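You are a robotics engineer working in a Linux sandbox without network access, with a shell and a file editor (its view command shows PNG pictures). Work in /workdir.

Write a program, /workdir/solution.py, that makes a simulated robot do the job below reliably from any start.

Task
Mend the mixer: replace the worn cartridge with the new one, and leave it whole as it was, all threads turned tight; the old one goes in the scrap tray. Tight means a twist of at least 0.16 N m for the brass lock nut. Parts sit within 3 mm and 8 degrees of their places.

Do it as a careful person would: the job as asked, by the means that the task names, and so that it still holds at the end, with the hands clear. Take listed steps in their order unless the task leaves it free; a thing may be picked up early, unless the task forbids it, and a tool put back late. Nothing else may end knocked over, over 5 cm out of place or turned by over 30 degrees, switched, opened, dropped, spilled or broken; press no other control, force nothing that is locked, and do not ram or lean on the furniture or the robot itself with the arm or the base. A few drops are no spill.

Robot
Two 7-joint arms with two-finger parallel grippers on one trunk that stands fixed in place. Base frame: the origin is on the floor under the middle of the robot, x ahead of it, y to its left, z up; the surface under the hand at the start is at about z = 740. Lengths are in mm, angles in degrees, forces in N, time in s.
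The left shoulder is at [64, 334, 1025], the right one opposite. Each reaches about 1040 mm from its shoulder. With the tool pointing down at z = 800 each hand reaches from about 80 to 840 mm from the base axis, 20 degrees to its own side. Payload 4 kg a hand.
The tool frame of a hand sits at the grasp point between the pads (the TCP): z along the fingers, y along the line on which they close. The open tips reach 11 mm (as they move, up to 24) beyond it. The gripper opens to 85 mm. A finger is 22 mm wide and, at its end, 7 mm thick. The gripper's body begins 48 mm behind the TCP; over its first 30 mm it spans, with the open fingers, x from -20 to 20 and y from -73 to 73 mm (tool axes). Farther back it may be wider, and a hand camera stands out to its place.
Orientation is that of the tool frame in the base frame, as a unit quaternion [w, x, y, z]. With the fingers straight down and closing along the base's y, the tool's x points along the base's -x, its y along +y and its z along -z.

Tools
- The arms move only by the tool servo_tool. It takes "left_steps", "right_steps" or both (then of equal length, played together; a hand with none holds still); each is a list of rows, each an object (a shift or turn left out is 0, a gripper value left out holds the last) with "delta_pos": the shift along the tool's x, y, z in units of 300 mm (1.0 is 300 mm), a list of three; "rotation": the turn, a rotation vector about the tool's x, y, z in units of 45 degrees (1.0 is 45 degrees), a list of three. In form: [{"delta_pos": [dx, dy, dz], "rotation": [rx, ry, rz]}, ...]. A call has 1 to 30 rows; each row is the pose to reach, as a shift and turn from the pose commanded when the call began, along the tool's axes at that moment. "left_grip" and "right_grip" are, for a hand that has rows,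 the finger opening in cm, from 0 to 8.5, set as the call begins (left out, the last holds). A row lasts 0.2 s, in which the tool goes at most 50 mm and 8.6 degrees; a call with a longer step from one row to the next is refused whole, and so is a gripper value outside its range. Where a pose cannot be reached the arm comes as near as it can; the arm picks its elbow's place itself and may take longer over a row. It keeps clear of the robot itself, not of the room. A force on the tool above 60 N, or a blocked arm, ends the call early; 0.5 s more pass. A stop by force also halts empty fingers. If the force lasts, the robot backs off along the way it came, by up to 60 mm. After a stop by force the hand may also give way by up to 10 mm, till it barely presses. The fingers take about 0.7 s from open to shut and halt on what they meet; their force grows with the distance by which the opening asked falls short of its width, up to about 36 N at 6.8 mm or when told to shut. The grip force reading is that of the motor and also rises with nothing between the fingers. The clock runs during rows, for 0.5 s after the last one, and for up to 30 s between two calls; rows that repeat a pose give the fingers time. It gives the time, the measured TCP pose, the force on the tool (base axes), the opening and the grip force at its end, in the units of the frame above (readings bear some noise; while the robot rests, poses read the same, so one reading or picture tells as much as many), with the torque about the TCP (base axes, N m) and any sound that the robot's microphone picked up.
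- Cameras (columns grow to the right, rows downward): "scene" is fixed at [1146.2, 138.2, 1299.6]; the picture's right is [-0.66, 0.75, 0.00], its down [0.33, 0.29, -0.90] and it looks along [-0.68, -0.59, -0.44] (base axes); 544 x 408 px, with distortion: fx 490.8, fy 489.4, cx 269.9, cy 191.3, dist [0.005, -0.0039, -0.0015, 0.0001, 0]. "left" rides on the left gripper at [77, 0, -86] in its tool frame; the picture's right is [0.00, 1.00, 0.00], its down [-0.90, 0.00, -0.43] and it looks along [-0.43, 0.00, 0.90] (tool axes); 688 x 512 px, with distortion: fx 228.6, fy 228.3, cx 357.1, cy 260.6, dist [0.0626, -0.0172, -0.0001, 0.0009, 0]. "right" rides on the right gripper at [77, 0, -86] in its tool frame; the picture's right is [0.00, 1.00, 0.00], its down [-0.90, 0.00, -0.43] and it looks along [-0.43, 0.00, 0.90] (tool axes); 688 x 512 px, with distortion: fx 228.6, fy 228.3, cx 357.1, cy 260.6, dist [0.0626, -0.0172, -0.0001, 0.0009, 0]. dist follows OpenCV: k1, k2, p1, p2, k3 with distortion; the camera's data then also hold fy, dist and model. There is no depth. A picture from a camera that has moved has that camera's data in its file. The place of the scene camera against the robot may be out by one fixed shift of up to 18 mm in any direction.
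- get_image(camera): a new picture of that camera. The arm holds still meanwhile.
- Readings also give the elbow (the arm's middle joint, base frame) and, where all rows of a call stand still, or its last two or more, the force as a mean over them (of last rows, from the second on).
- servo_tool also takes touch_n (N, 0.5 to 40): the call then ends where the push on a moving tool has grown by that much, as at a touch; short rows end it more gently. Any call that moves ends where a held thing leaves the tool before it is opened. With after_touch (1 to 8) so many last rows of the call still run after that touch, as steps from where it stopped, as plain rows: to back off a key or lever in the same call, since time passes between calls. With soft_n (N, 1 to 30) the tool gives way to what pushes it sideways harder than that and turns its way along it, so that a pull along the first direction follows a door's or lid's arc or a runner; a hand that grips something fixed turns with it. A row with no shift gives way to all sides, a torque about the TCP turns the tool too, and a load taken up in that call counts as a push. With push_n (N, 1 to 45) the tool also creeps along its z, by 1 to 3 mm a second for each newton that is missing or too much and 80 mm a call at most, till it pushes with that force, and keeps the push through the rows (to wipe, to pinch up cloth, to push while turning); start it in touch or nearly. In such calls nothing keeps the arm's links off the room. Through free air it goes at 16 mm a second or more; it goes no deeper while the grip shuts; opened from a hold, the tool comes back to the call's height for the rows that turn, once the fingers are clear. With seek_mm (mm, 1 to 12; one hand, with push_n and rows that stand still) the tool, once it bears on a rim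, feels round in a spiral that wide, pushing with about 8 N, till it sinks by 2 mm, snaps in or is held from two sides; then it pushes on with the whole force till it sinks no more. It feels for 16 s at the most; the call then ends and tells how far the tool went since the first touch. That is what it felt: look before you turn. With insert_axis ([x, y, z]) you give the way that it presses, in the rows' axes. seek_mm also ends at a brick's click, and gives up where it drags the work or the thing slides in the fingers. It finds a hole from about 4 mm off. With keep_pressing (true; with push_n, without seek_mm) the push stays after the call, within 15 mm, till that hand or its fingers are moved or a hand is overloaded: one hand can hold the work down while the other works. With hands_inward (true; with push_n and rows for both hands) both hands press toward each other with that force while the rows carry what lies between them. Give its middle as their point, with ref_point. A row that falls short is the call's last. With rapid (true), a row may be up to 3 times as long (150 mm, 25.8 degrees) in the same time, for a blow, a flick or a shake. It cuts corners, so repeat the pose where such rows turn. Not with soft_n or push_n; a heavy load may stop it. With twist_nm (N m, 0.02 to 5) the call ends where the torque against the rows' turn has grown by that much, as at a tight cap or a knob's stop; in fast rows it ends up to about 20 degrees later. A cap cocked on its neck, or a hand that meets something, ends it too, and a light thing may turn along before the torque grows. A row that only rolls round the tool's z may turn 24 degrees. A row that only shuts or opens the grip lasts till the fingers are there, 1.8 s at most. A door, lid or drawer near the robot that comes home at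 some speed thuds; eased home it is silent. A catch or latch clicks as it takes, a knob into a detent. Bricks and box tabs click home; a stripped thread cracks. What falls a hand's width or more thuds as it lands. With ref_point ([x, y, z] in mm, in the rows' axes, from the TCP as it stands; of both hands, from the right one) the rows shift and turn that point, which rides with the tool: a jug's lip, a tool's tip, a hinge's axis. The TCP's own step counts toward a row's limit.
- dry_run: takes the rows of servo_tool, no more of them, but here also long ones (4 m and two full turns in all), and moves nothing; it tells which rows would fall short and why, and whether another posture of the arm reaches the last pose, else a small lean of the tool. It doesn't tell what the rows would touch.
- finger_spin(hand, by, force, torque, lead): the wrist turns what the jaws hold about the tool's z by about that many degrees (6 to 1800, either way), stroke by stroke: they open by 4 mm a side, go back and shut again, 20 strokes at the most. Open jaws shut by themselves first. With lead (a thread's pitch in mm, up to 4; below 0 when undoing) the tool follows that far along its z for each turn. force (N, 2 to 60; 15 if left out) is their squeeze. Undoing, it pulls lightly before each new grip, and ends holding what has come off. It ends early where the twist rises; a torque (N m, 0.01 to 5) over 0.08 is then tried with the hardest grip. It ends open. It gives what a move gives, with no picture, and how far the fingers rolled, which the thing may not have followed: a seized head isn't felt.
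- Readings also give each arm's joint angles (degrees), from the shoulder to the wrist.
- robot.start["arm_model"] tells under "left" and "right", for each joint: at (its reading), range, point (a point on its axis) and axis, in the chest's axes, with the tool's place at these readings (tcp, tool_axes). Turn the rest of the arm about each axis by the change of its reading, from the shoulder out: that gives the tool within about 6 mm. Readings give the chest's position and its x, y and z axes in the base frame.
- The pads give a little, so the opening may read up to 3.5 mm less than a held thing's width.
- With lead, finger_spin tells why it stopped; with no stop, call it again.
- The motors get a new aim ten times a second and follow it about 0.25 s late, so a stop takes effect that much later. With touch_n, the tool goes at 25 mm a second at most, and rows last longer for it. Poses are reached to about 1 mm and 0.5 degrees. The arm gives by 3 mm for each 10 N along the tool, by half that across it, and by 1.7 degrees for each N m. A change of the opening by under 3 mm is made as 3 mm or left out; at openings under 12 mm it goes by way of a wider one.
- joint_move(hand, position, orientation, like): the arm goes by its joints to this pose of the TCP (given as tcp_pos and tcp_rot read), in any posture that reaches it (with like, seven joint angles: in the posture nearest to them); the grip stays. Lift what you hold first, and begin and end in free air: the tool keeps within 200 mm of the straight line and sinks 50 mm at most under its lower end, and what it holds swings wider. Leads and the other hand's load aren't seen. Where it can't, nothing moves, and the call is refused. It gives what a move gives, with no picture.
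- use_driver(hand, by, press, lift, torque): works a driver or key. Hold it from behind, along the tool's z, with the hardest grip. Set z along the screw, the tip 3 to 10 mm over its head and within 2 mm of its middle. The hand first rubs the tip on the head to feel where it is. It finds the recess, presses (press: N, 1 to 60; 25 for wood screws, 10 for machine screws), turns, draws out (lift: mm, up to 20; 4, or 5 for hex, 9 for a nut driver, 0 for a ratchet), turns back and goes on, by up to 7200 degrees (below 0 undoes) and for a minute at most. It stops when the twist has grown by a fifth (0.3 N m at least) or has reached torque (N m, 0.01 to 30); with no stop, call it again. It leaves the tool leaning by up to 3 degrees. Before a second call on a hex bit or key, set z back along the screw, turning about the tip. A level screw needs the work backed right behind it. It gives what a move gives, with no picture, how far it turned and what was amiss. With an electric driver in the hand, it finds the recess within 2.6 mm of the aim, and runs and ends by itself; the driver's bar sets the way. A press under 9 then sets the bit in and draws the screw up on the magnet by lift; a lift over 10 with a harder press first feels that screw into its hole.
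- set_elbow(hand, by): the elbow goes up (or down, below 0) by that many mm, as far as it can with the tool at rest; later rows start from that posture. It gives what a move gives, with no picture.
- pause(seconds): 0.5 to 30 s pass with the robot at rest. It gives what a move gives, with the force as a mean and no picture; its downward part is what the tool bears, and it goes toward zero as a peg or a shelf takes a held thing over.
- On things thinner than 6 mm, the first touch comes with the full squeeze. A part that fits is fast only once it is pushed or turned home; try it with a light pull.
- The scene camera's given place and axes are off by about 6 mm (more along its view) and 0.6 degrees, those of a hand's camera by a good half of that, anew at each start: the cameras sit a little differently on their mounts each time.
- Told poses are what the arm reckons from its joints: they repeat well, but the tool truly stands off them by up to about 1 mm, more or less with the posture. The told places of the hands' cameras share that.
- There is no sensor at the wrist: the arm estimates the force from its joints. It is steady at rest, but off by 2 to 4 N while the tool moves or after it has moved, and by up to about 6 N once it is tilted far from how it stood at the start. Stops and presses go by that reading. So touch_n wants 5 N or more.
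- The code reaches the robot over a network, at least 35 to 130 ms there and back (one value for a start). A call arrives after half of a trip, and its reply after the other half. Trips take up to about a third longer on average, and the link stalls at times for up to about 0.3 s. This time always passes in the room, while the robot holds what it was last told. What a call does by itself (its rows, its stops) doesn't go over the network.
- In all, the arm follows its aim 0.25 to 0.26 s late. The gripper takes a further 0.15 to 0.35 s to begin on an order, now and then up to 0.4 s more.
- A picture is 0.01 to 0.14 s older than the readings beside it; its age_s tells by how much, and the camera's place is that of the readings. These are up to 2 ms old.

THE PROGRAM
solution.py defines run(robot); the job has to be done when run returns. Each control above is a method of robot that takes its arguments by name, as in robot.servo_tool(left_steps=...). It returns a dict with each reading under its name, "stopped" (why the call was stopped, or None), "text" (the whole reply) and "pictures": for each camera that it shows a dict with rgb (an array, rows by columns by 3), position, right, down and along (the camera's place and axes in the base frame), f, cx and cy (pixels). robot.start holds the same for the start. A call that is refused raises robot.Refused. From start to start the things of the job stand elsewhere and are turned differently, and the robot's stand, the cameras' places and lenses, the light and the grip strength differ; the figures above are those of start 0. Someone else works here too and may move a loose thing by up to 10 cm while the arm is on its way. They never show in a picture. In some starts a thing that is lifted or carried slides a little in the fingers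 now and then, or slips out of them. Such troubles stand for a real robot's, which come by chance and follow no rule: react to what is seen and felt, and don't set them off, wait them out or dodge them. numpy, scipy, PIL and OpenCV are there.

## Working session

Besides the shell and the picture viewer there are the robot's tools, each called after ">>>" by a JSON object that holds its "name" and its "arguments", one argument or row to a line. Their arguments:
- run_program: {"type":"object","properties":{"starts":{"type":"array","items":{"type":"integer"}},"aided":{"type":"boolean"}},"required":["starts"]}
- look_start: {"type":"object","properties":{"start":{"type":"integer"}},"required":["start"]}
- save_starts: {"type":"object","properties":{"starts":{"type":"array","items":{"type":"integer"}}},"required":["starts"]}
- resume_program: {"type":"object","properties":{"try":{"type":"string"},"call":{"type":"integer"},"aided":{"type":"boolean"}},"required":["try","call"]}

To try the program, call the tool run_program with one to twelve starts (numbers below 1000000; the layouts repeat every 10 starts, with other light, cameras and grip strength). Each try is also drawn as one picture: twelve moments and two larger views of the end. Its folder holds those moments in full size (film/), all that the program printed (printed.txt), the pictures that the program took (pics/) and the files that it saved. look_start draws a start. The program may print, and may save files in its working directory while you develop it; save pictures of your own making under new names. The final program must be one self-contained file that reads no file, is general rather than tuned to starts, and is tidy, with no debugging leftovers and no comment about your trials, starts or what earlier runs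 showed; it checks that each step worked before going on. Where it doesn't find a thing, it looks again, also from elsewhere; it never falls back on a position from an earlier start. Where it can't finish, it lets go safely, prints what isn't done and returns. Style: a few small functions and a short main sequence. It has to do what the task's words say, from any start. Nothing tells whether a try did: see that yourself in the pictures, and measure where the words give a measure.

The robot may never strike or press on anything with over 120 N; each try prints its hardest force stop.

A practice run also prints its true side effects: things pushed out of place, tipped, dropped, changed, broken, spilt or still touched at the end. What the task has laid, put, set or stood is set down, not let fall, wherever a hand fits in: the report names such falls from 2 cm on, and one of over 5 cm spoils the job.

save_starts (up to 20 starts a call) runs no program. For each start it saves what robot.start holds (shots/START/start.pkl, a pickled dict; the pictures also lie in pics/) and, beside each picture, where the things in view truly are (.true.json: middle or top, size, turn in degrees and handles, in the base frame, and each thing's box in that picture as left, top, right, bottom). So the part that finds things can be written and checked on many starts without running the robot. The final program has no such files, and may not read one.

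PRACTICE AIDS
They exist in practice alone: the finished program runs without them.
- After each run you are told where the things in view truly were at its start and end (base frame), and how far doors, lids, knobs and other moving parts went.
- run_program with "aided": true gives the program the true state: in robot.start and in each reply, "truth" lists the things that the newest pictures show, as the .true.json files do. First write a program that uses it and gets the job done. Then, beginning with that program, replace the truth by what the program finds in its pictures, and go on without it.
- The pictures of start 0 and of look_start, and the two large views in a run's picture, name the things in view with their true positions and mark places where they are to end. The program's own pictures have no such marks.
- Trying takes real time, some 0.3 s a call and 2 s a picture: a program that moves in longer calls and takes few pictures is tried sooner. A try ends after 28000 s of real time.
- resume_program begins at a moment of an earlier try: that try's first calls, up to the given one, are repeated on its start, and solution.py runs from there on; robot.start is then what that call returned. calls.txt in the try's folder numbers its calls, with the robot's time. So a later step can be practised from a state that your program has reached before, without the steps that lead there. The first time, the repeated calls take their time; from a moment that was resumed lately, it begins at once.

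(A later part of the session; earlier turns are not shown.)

View /workdir/runs/073_start147/film.png

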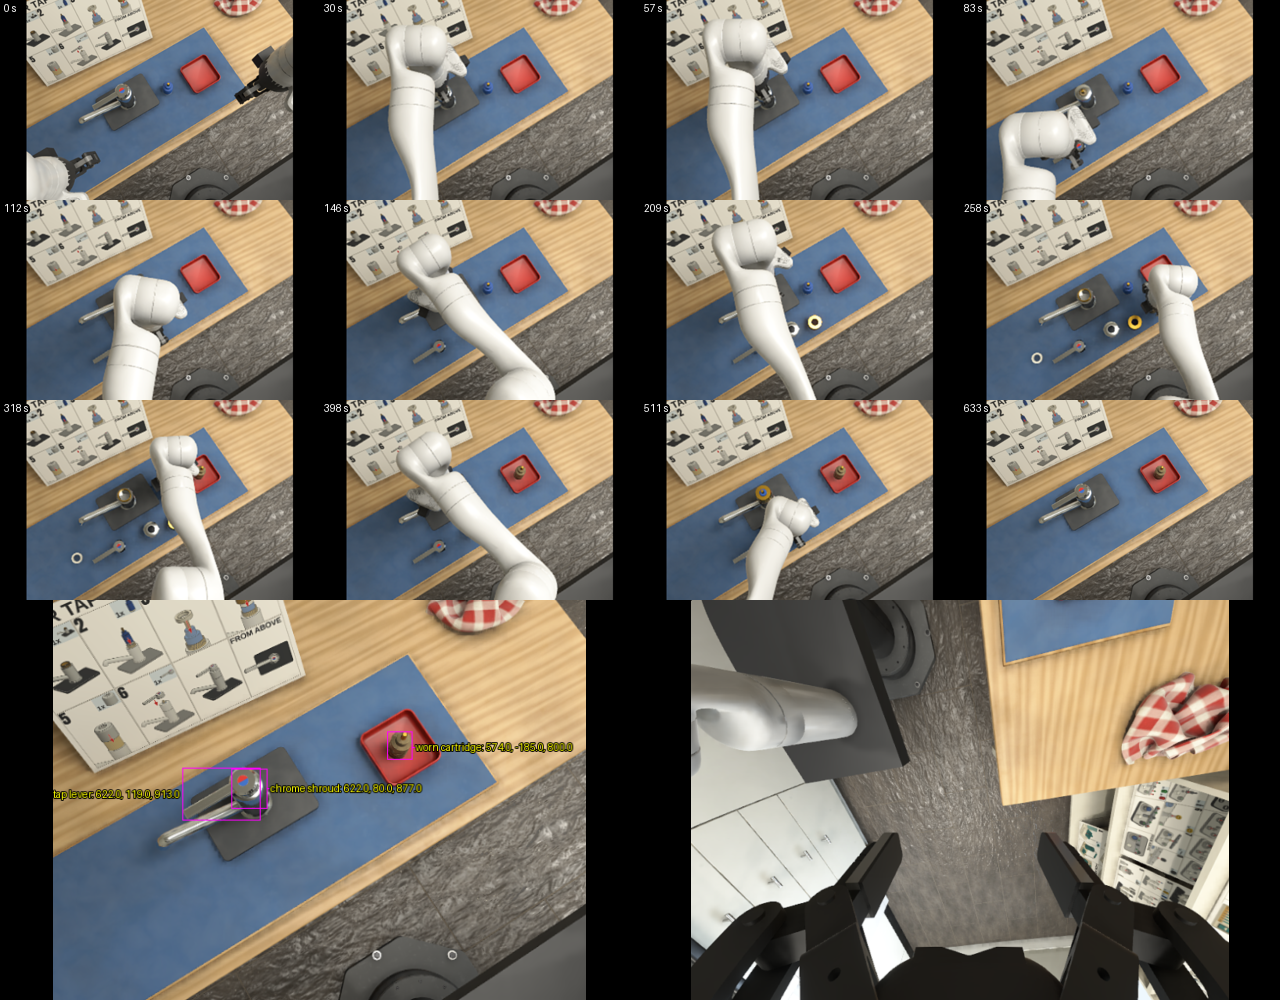

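```bash
cd /workdir; ls runs/073_start147/pics | grep png | tail -14; ls runs/073_start147/film; python - <<'E'
from PIL import Image, ImageDraw
import glob
fs=sorted(glob.glob('runs/073_start147/pics/*.png'))[-9:-3]
W=Image.new('RGB',(688*3,512*2))
for i,f in enumerate(fs):
    im=Image.open(f).convert('RGB'); ImageDraw.Draw(im).text((5,5),f.split('/')[-1],fill='yellow'); W.paste(im,(688*(i%3),512*(i//3)))
W.save('dev/m147.png')
W=Image.new('RGB',(533*4,400*3))
for i in range(10):
    im=Image.open(f'runs/073_start{140+i}/film.png').convert('RGB').crop((53,600,586,1000)); ImageDraw.Draw(im).text((5,5),str(140+i),fill='red'); W.paste(im,(533*(i%4),400*(i//4)))
W.save('dev/mends.png')
E
```

```text
216_left.png
224_left.png
251_left.png
254_left.png
264_left.png
277_left.png
280_left.png
287_left.png
292_left.png
295_left.png
299_left.png
312_left.png
318_left.png
319_left.png
00_0s.png
01_30s.png
02_57s.png
03_83s.png
04_112s.png
05_146s.png
06_209s.png
07_258s.png
08_318s.png
09_398s.png
10_511s.png
11_633s.png
```

View /workdir/dev/m147.png

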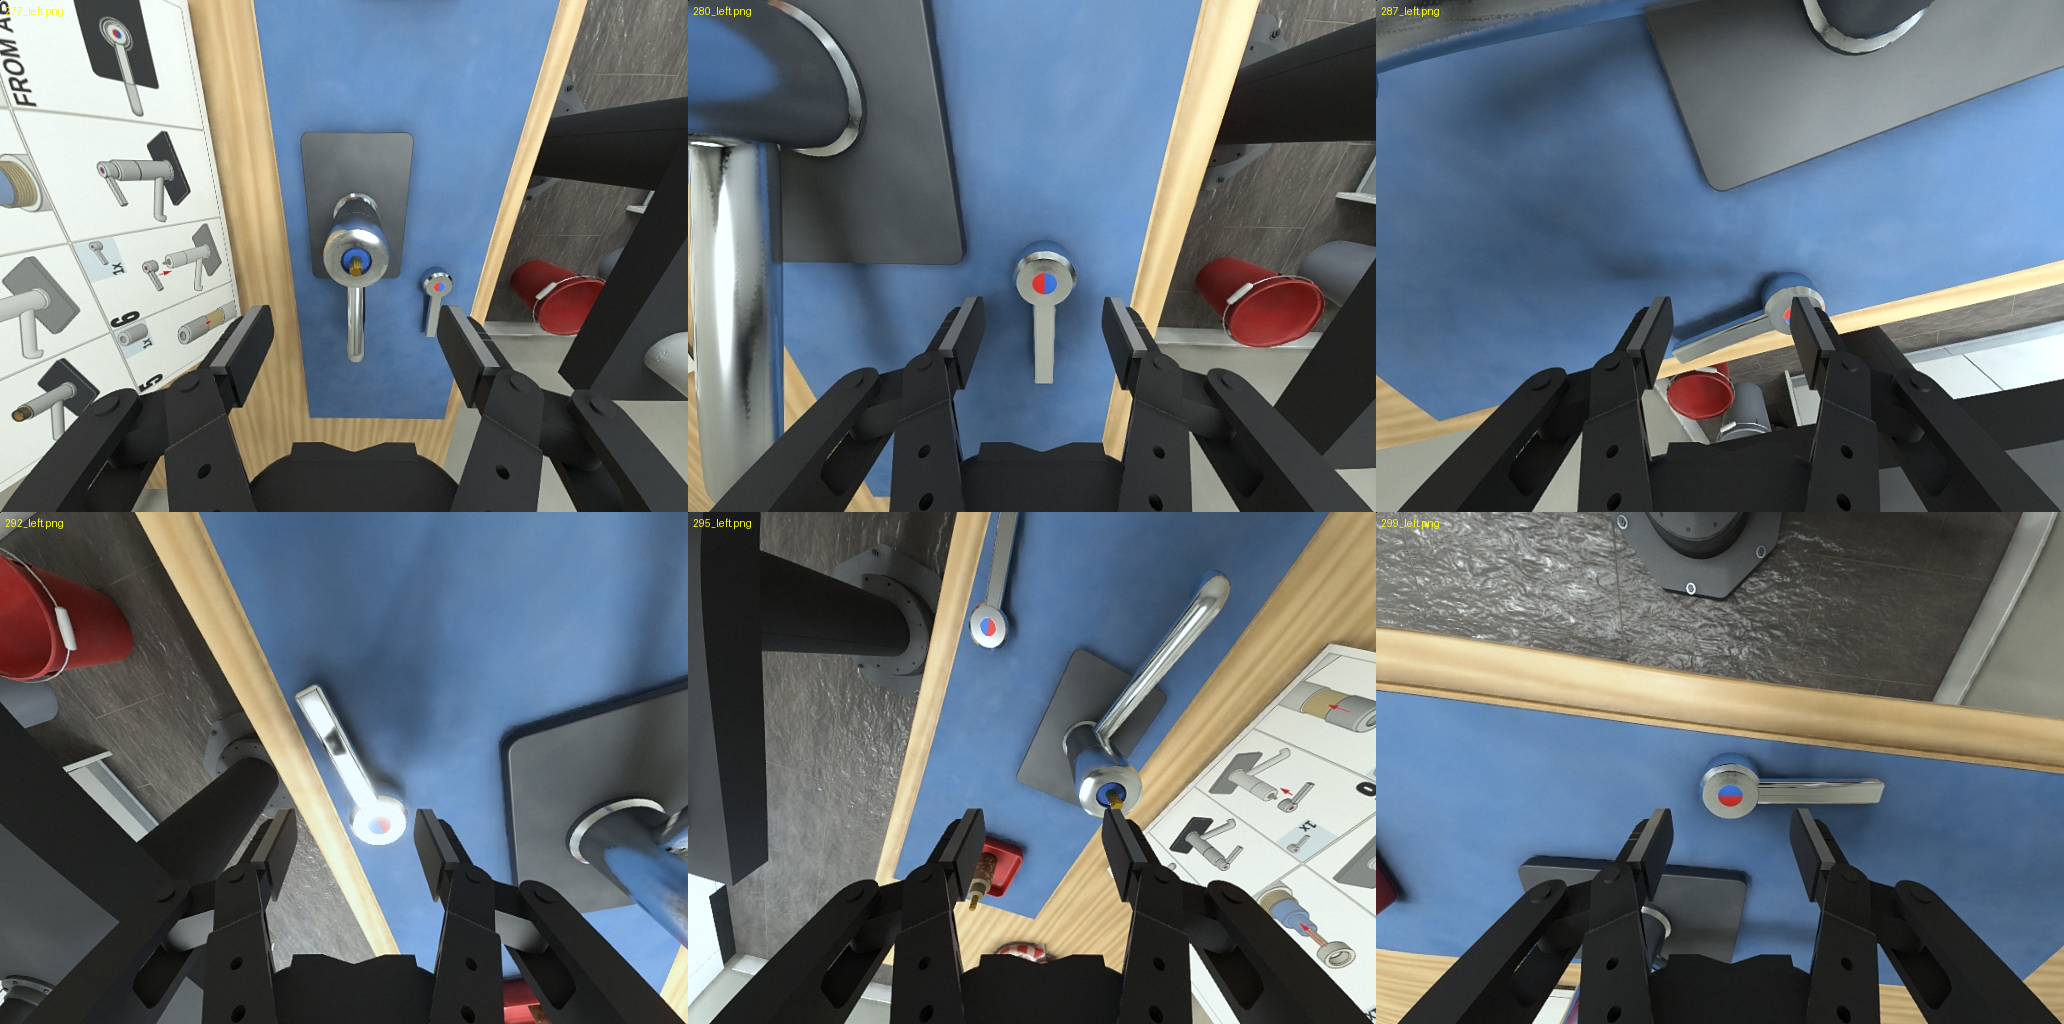

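View /workdir/dev/mends.png

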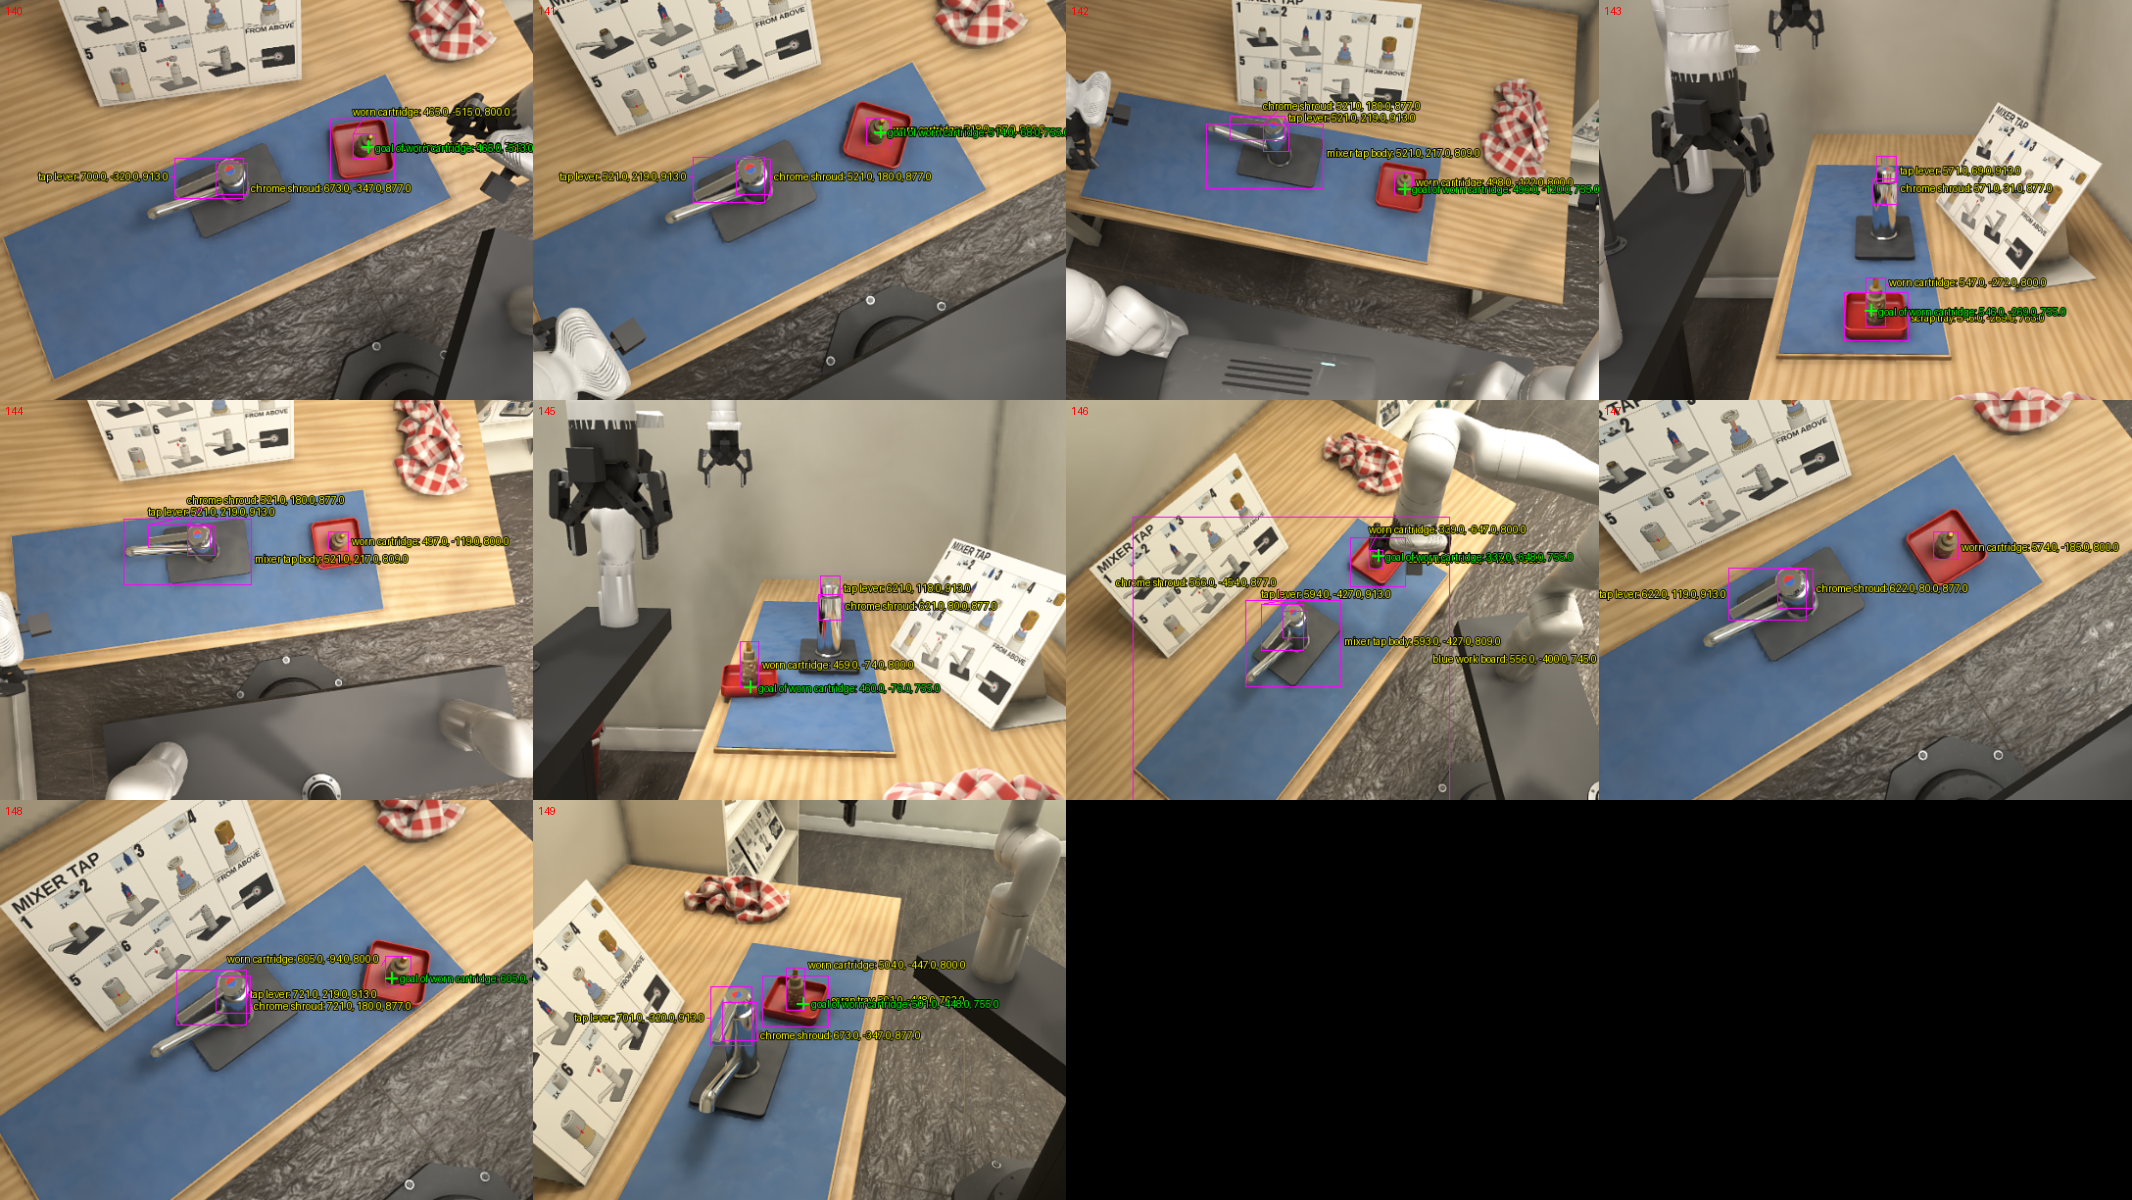

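>>> {"name": "run_program", "arguments": {
  "starts": [150,151,152,153,154,155,156,157,158,159]
}}

```text
start 150: the program ran to its end; ended at 592 s after 240 calls; force stops 0; side effects: none; picture: runs/074_start150/film.png
truly, at the start (base frame, mm): new cartridge middle [477.0, -357.0, 796.0], turned -7.0 degrees; tap lever middle [699.0, -320.0, 913.0], turned -135.0 degrees; chrome shroud middle [672.0, -347.0, 877.0], turned -135.0 degrees; scrap tray top [465.0, -513.0, 755.0], turned 30.0 degrees
truly, at the end (base frame, mm): new cartridge middle [673.0, -348.0, 872.0], turned 4.0 degrees; tap lever middle [700.0, -320.0, 913.0], turned -134.0 degrees; chrome shroud middle [673.0, -347.0, 877.0], turned -135.0 degrees; worn cartridge middle [468.0, -513.0, 800.0], turned -134.0 degrees; scrap tray top [465.0, -513.0, 755.0], turned 30.0 degrees; scrap tray middle [465.0, -513.0, 763.0], turned -150.0 degrees
The mixer is mended.

start 151: the program ran to its end; ended at 805 s after 353 calls; force stops 0; side effects: none; picture: runs/074_start151/film.png
truly, at the start (base frame, mm): new cartridge middle [399.0, 22.0, 796.0], turned -100.0 degrees; tap lever middle [521.0, 218.0, 913.0], turned -90.0 degrees; chrome shroud middle [521.0, 180.0, 877.0], turned -90.0 degrees; scrap tray top [514.0, -68.0, 755.0], turned -134.0 degrees; mixer tap body middle [521.0, 217.0, 809.0], turned -90.0 degrees; scrap tray middle [514.0, -68.0, 763.0], turned 46.0 degrees; blue work board middle [476.0, 210.0, 745.0], turned -90.0 degrees
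truly, at the end (base frame, mm): tap lever middle [521.0, 219.0, 913.0], turned -90.0 degrees; chrome shroud middle [522.0, 180.0, 877.0], turned -123.0 degrees; worn cartridge middle [517.0, -67.0, 800.0], turned -90.0 degrees; scrap tray top [514.0, -68.0, 755.0], turned -134.0 degrees
Trying again: the shroud is not in the fingers.
Trying again: the lever is not in the fingers.
The mixer is mended.

start 152: the program ran to its end; ended at 568 s after 238 calls; force stops 0; side effects: none; picture: runs/074_start152/film.png
truly, at the start (base frame, mm): new cartridge middle [397.0, -87.0, 796.0], turned -63.0 degrees; tap lever middle [521.0, 218.0, 913.0], turned -90.0 degrees; chrome shroud middle [521.0, 180.0, 877.0], turned -90.0 degrees; scrap tray top [496.0, -120.0, 755.0], turned 90.0 degrees; mixer tap body middle [521.0, 217.0, 809.0], turned -90.0 degrees; scrap tray middle [496.0, -120.0, 763.0], turned -90.0 degrees; blue work board middle [476.0, 210.0, 745.0], turned -90.0 degrees
truly, at the end (base frame, mm): tap lever middle [522.0, 218.0, 913.0], turned -90.0 degrees; chrome shroud middle [521.0, 180.0, 877.0], turned -94.0 degrees; worn cartridge middle [498.0, -118.0, 800.0], turned -90.0 degrees; mixer tap body middle [521.0, 217.0, 809.0], turned -90.0 degrees
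The mixer is mended.

start 153: the program ran to its end; ended at 563 s after 241 calls; force stops 0; side effects: none; picture: runs/074_start153/film.png
truly, at the start (base frame, mm): new cartridge middle [576.0, -145.0, 796.0], turned 130.0 degrees; tap lever middle [571.0, 68.0, 913.0], turned -90.0 degrees; chrome shroud middle [571.0, 30.0, 877.0], turned -90.0 degrees; scrap tray top [546.0, -270.0, 755.0], turned 90.0 degrees; mixer tap body middle [571.0, 67.0, 809.0], turned -90.0 degrees; blue work board middle [526.0, 60.0, 745.0], turned -90.0 degrees
truly, at the end (base frame, mm): new cartridge middle [572.0, 31.0, 872.0], turned 131.0 degrees; tap lever middle [572.0, 69.0, 913.0], turned -90.0 degrees; chrome shroud middle [571.0, 31.0, 877.0], turned -91.0 degrees; worn cartridge middle [547.0, -267.0, 800.0], turned -90.0 degrees; scrap tray top [546.0, -269.0, 755.0], turned 90.0 degrees; scrap tray middle [546.0, -269.0, 763.0], turned -90.0 degrees
The mixer is mended.

start 154: the program ran to its end; ended at 682 s after 293 calls; force stops 0; side effects: none; picture: runs/074_start154/film.png
truly, at the start (base frame, mm): new cartridge middle [357.0, -45.0, 796.0], turned -102.0 degrees; tap lever middle [521.0, 218.0, 913.0], turned -90.0 degrees; chrome shroud middle [521.0, 180.0, 877.0], turned -90.0 degrees; scrap tray top [496.0, -120.0, 755.0], turned 90.0 degrees; scrap tray middle [496.0, -120.0, 763.0], turned -90.0 degrees; mixer tap body middle [521.0, 217.0, 809.0], turned -90.0 degrees; blue work board middle [476.0, 210.0, 745.0], turned -90.0 degrees
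truly, at the end (base frame, mm): tap lever middle [521.0, 219.0, 913.0], turned -89.0 degrees; chrome shroud middle [521.0, 180.0, 877.0], turned -97.0 degrees; worn cartridge middle [497.0, -117.0, 800.0], turned -90.0 degrees
Trying again: the lock nut is not in the fingers.
The mixer is mended.

start 155: the program ran to its end; ended at 604 s after 260 calls; force stops 0; side effects: none; picture: runs/074_start155/film.png
truly, at the start (base frame, mm): new cartridge middle [667.0, -71.0, 796.0], turned -177.0 degrees; tap lever middle [621.0, 118.0, 913.0], turned -90.0 degrees; chrome shroud middle [621.0, 80.0, 877.0], turned -90.0 degrees; scrap tray top [460.0, -76.0, 755.0], turned 96.0 degrees; mixer tap body middle [621.0, 117.0, 809.0], turned -90.0 degrees; blue work board middle [576.0, 110.0, 745.0], turned -90.0 degrees; scrap tray middle [460.0, -76.0, 763.0], turned -84.0 degrees
truly, at the end (base frame, mm): tap lever middle [622.0, 119.0, 913.0], turned -90.0 degrees; chrome shroud middle [621.0, 80.0, 877.0], turned -105.0 degrees; worn cartridge middle [461.0, -73.0, 800.0], turned -90.0 degrees; scrap tray top [460.0, -76.0, 755.0], turned 96.0 degrees
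The mixer is mended.

start 156: the program ran to its end; ended at 589 s after 243 calls; force stops 0; side effects: none; picture: runs/074_start156/film.png
truly, at the start (base frame, mm): new cartridge middle [375.0, -446.0, 796.0], turned 24.0 degrees; tap lever middle [593.0, -426.0, 913.0], turned -135.0 degrees; chrome shroud middle [566.0, -453.0, 877.0], turned -135.0 degrees; scrap tray top [336.0, -648.0, 755.0], turned 45.0 degrees; mixer tap body middle [593.0, -427.0, 809.0], turned -135.0 degrees
truly, at the end (base frame, mm): new cartridge middle [566.0, -454.0, 872.0], turned 23.0 degrees; tap lever middle [594.0, -426.0, 913.0], turned -135.0 degrees; chrome shroud middle [567.0, -453.0, 877.0], turned -140.0 degrees; worn cartridge middle [335.0, -649.0, 800.0], turned -135.0 degrees; scrap tray top [337.0, -648.0, 755.0], turned 45.0 degrees; mixer tap body middle [593.0, -427.0, 809.0], turned -135.0 degrees; scrap tray middle [337.0, -648.0, 763.0], turned -135.0 degrees; blue work board middle [556.0, -400.0, 745.0], turned -135.0 degrees
The mixer is mended.

start 157: the program ran to its end; ended at 601 s after 259 calls; force stops 0; side effects: none; picture: runs/074_start157/film.png
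truly, at the start (base frame, mm): new cartridge middle [585.0, -61.0, 796.0], turned -37.0 degrees; tap lever middle [621.0, 118.0, 913.0], turned -90.0 degrees; chrome shroud middle [621.0, 80.0, 877.0], turned -90.0 degrees; scrap tray top [572.0, -189.0, 755.0], turned -180.0 degrees; mixer tap body middle [621.0, 117.0, 809.0], turned -90.0 degrees; scrap tray middle [572.0, -189.0, 763.0], turned 0.0 degrees; blue work board middle [576.0, 110.0, 745.0], turned -90.0 degrees
truly, at the end (base frame, mm): tap lever middle [621.0, 119.0, 913.0], turned -89.0 degrees; chrome shroud middle [621.0, 80.0, 877.0], turned -90.0 degrees; worn cartridge middle [573.0, -188.0, 800.0], turned -90.0 degrees; scrap tray top [573.0, -189.0, 755.0], turned -180.0 degrees
The mixer is mended.

start 158: the program ran to its end; ended at 901 s after 380 calls; force stops 0; side effects: none; picture: runs/074_start158/film.png
truly, at the start (base frame, mm): new cartridge middle [682.0, 38.0, 796.0], turned -96.0 degrees; tap lever middle [721.0, 218.0, 913.0], turned -90.0 degrees; chrome shroud middle [721.0, 180.0, 877.0], turned -90.0 degrees; scrap tray top [605.0, -96.0, 755.0], turned 129.0 degrees
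truly, at the end (base frame, mm): tap lever middle [722.0, 219.0, 913.0], turned -89.0 degrees; chrome shroud middle [722.0, 180.0, 877.0], turned -90.0 degrees; worn cartridge middle [610.0, -94.0, 800.0], turned -96.0 degrees
Trying again: the lock nut is not in the fingers.
Trying again: the lock nut is not in the fingers.
The mixer is mended.

start 159: the program ran to its end; ended at 603 s after 244 calls; force stops 0; side effects: none; picture: runs/074_start159/film.png
truly, at the start (base frame, mm): new cartridge middle [549.0, -289.0, 796.0], turned -134.0 degrees; tap lever middle [699.0, -320.0, 913.0], turned -135.0 degrees; chrome shroud middle [672.0, -347.0, 877.0], turned -135.0 degrees; scrap tray top [501.0, -448.0, 755.0], turned 41.0 degrees
truly, at the end (base frame, mm): new cartridge middle [672.0, -348.0, 872.0], turned -135.0 degrees; tap lever middle [700.0, -321.0, 913.0], turned -136.0 degrees; chrome shroud middle [673.0, -348.0, 877.0], turned -135.0 degrees; worn cartridge middle [503.0, -447.0, 800.0], turned -135.0 degrees; scrap tray top [501.0, -449.0, 755.0], turned 41.0 degrees; scrap tray middle [501.0, -449.0, 763.0], turned -139.0 degrees
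The mixer is mended.
```

View /workdir/runs/074_start151/film.png

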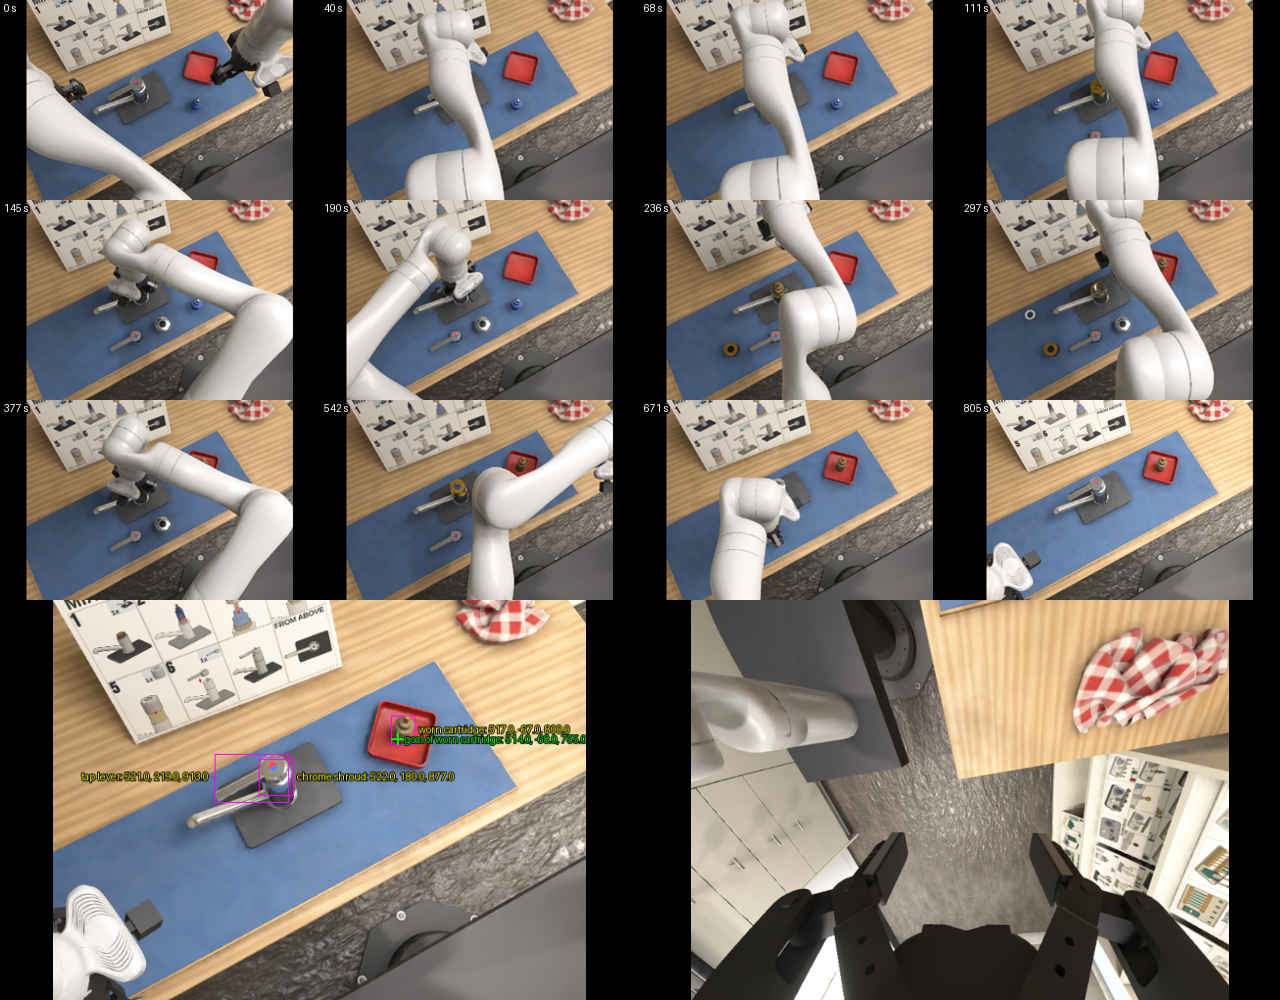

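View /workdir/runs/074_start154/film.png

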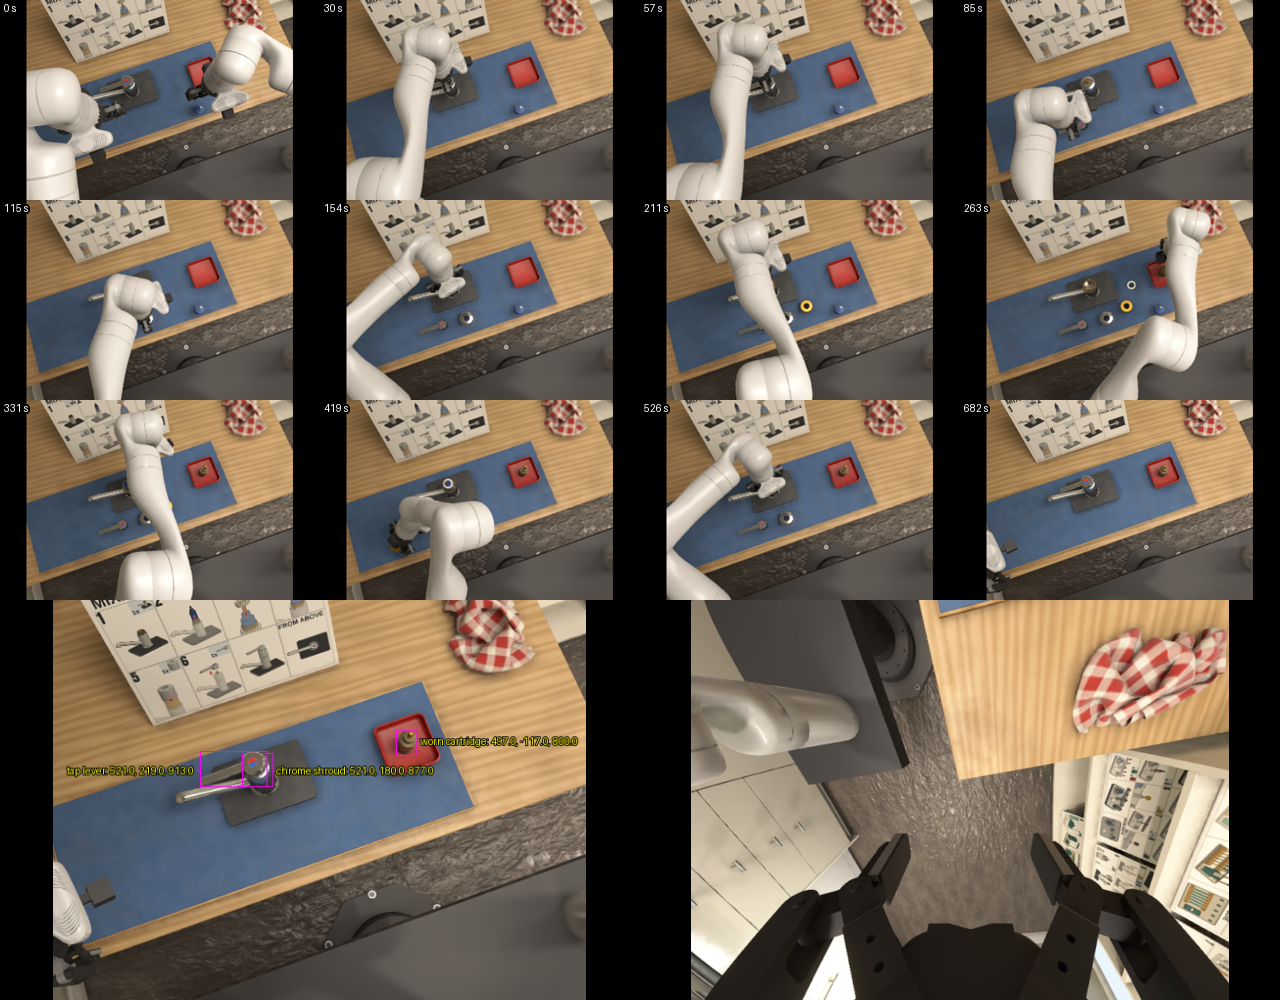

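View /workdir/runs/074_start158/film.png

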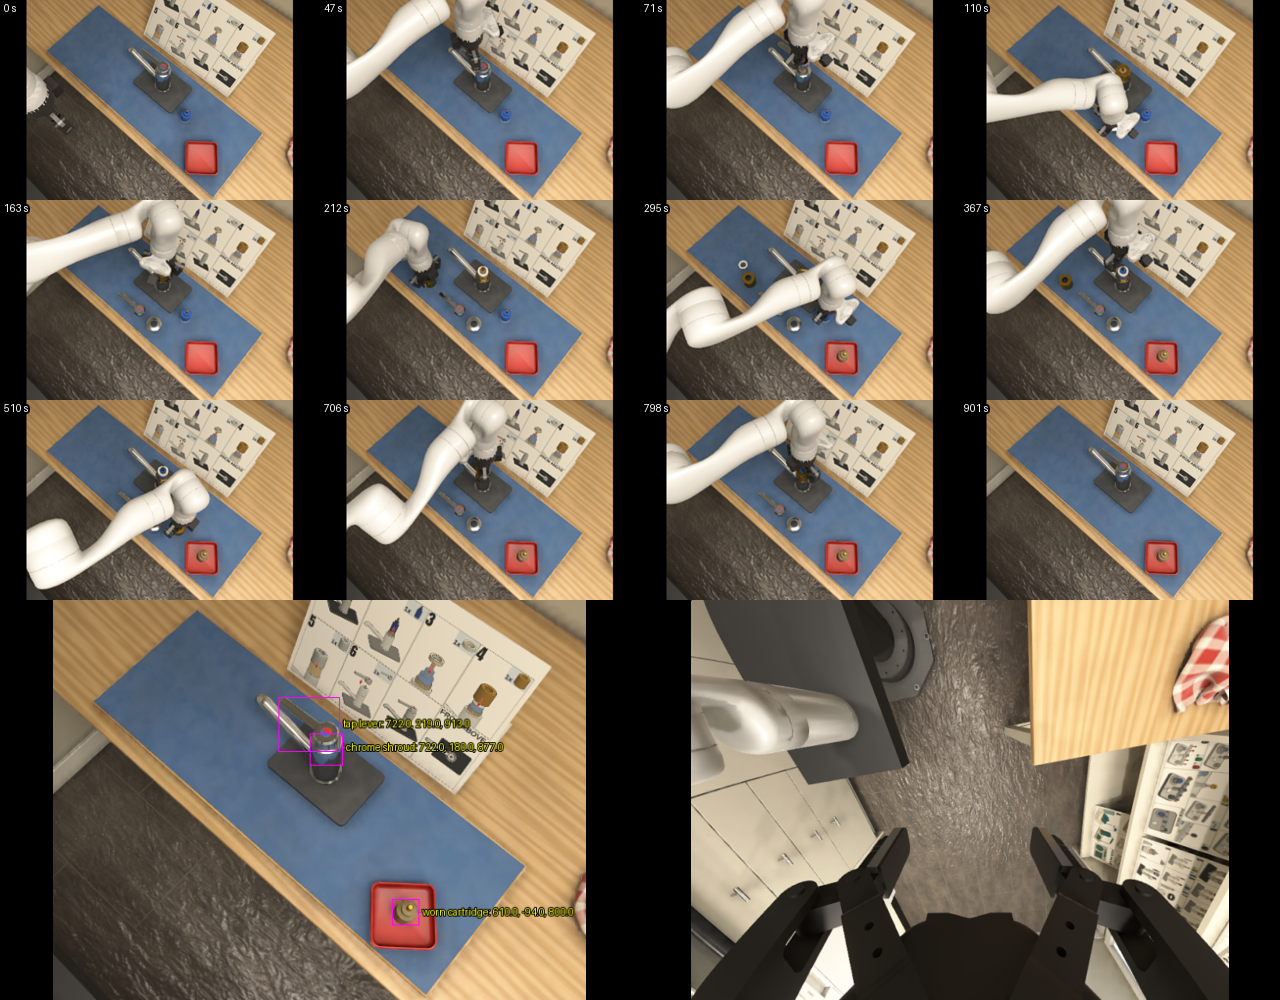

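```bash
cd /workdir; cmp solution.py dev/solution_final_d.py && cmp solution.py runs/074_start159/solution.py && echo same; python -m pyflakes solution.py; grep -n "#" solution.py | cut -c1-170; grep -n "print(\|open(\|truth\|sleep" solution.py; python - <<'E'
from PIL import Image, ImageDraw
W=Image.new('RGB',(533*4,400*3))
for i in range(10):
    im=Image.open(f'runs/074_start{150+i}/film.png').convert('RGB').crop((53,600,586,1000)); ImageDraw.Draw(im).text((5,5),str(150+i),fill='red'); W.paste(im,(533*(i%4),400*(i//4)))
W.save('dev/mends2.png')
E
```

```text
same
14:BOARD = 751     # the board's top as expected; a touch on the tap corrects it
15:TRAVEL = 227    # the TCP's height over the board at which whatever it holds clears the tap
16:TIPS = 24       # how far the fingertips reach below the TCP
17:WRIST = 309     # the wrist's height over the TCP
18:REACH = 726     # from the shoulder to the wrist
19:TWIST = 32, 328  # the yaws that a wrist allows, counted from the direction in which its arm reaches
21:PITCH = 2       # of the lock nut's thread
22:THREAD = 1440   # how far the lock nut turns between loose and home
23:LEANS = 52, -33  # the tilts between which a hand gives a fallen part a quarter turn
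24:RETRIES = 5     # of a step after a mishap
25:TIGHT = 0.3     # the twist that the lock nut is given, in N m
61:# ---------------------------------------------------------------- Seeing
88:# hold: the TCP's height over the foot of a gripped part; seat: that foot's height over the board once fitted.
89:# edges: outlines for an exact fit; rings, marks: shades that tell where the thing is and how it is turned.
90:# A thing without marks is round, and counts as turned so that its x points away from the camera.
91:# body: cylinders (distance along x, radius, height) that cover it; needs: the least score that proves it is there.
168:# Chrome is as grey as the foot plate, so a fallen shroud has to show its outline too.
295:        if edges is DOT:  # only its hue tells the dot from what the chrome round it mirrors
309:# ---------------------------------------------------------------- Moving
492:# ---------------------------------------------------------------- The work place
501:        self.places, self.forms = {}, {}           # where each loose thing is, and how it stands or lies
502:        self.tap, self.offset = None, np.zeros(2)  # the offset leads from the foot plate's middle to the axis
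503:        self.retries = 0                           # of the present step; each looks at things from other sides
504:        self.thread = THREAD                       # how far the lock nut is screwed on
505:        self.lever_set = self.held_turn = 0        # the lever's yaw against the tap; a held part's against the hand
824:            if form.rolls and part.height < part.width:  # the ends of a short part look alike
843:            arm.move(z=arm.place[2] + 2, tilt=tilt)  # a fingertip stands on the foot plate
929:        if not np.isfinite(early):  # the part sits high in the fingers
958:# ---------------------------------------------------------------- The steps of the job
978:            turn_nut(bench, -100)  # a nut that has caught on its thread's start only turns inward
1067:    if part.name not in bench.places:  # it has slipped, and may lie askew
1136:            if step is not scrap:  # the mixer can be put together wherever the old cartridge lies
1111:            print(f'Trying again: {mishap}.')
1134:            print(f'Given up: {reason}.')
1138:    print(*[f'Not done: {step.__name__} {part.name}.' for step, part in undone + steps] or ['The mixer is mended.'], sep='\n')
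1142:        print(f'The hand could not withdraw: {reason}.')
python3.13: No module named pyflakes
```

View /workdir/dev/mends2.png

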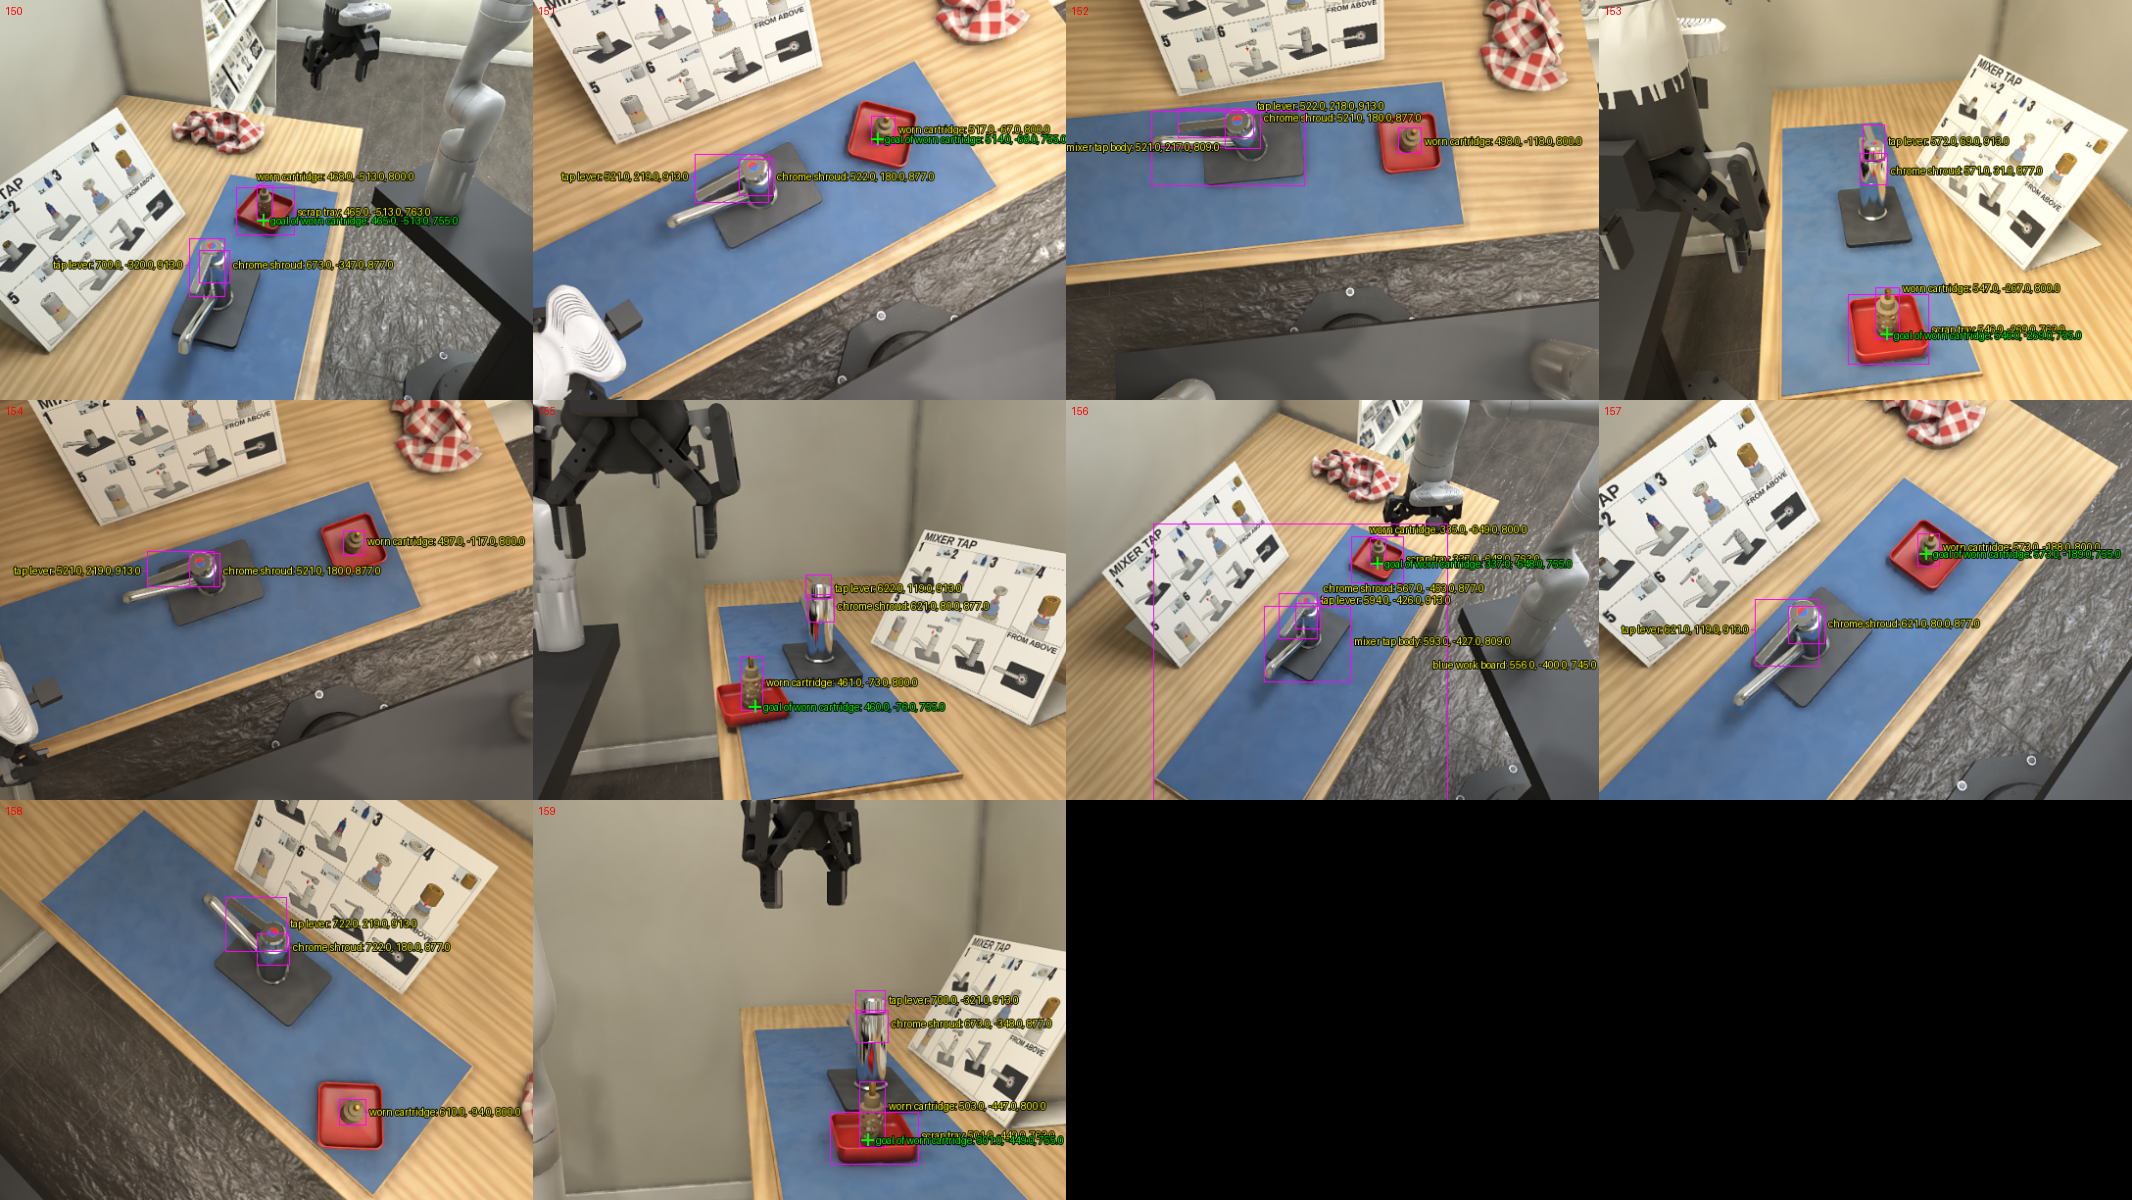

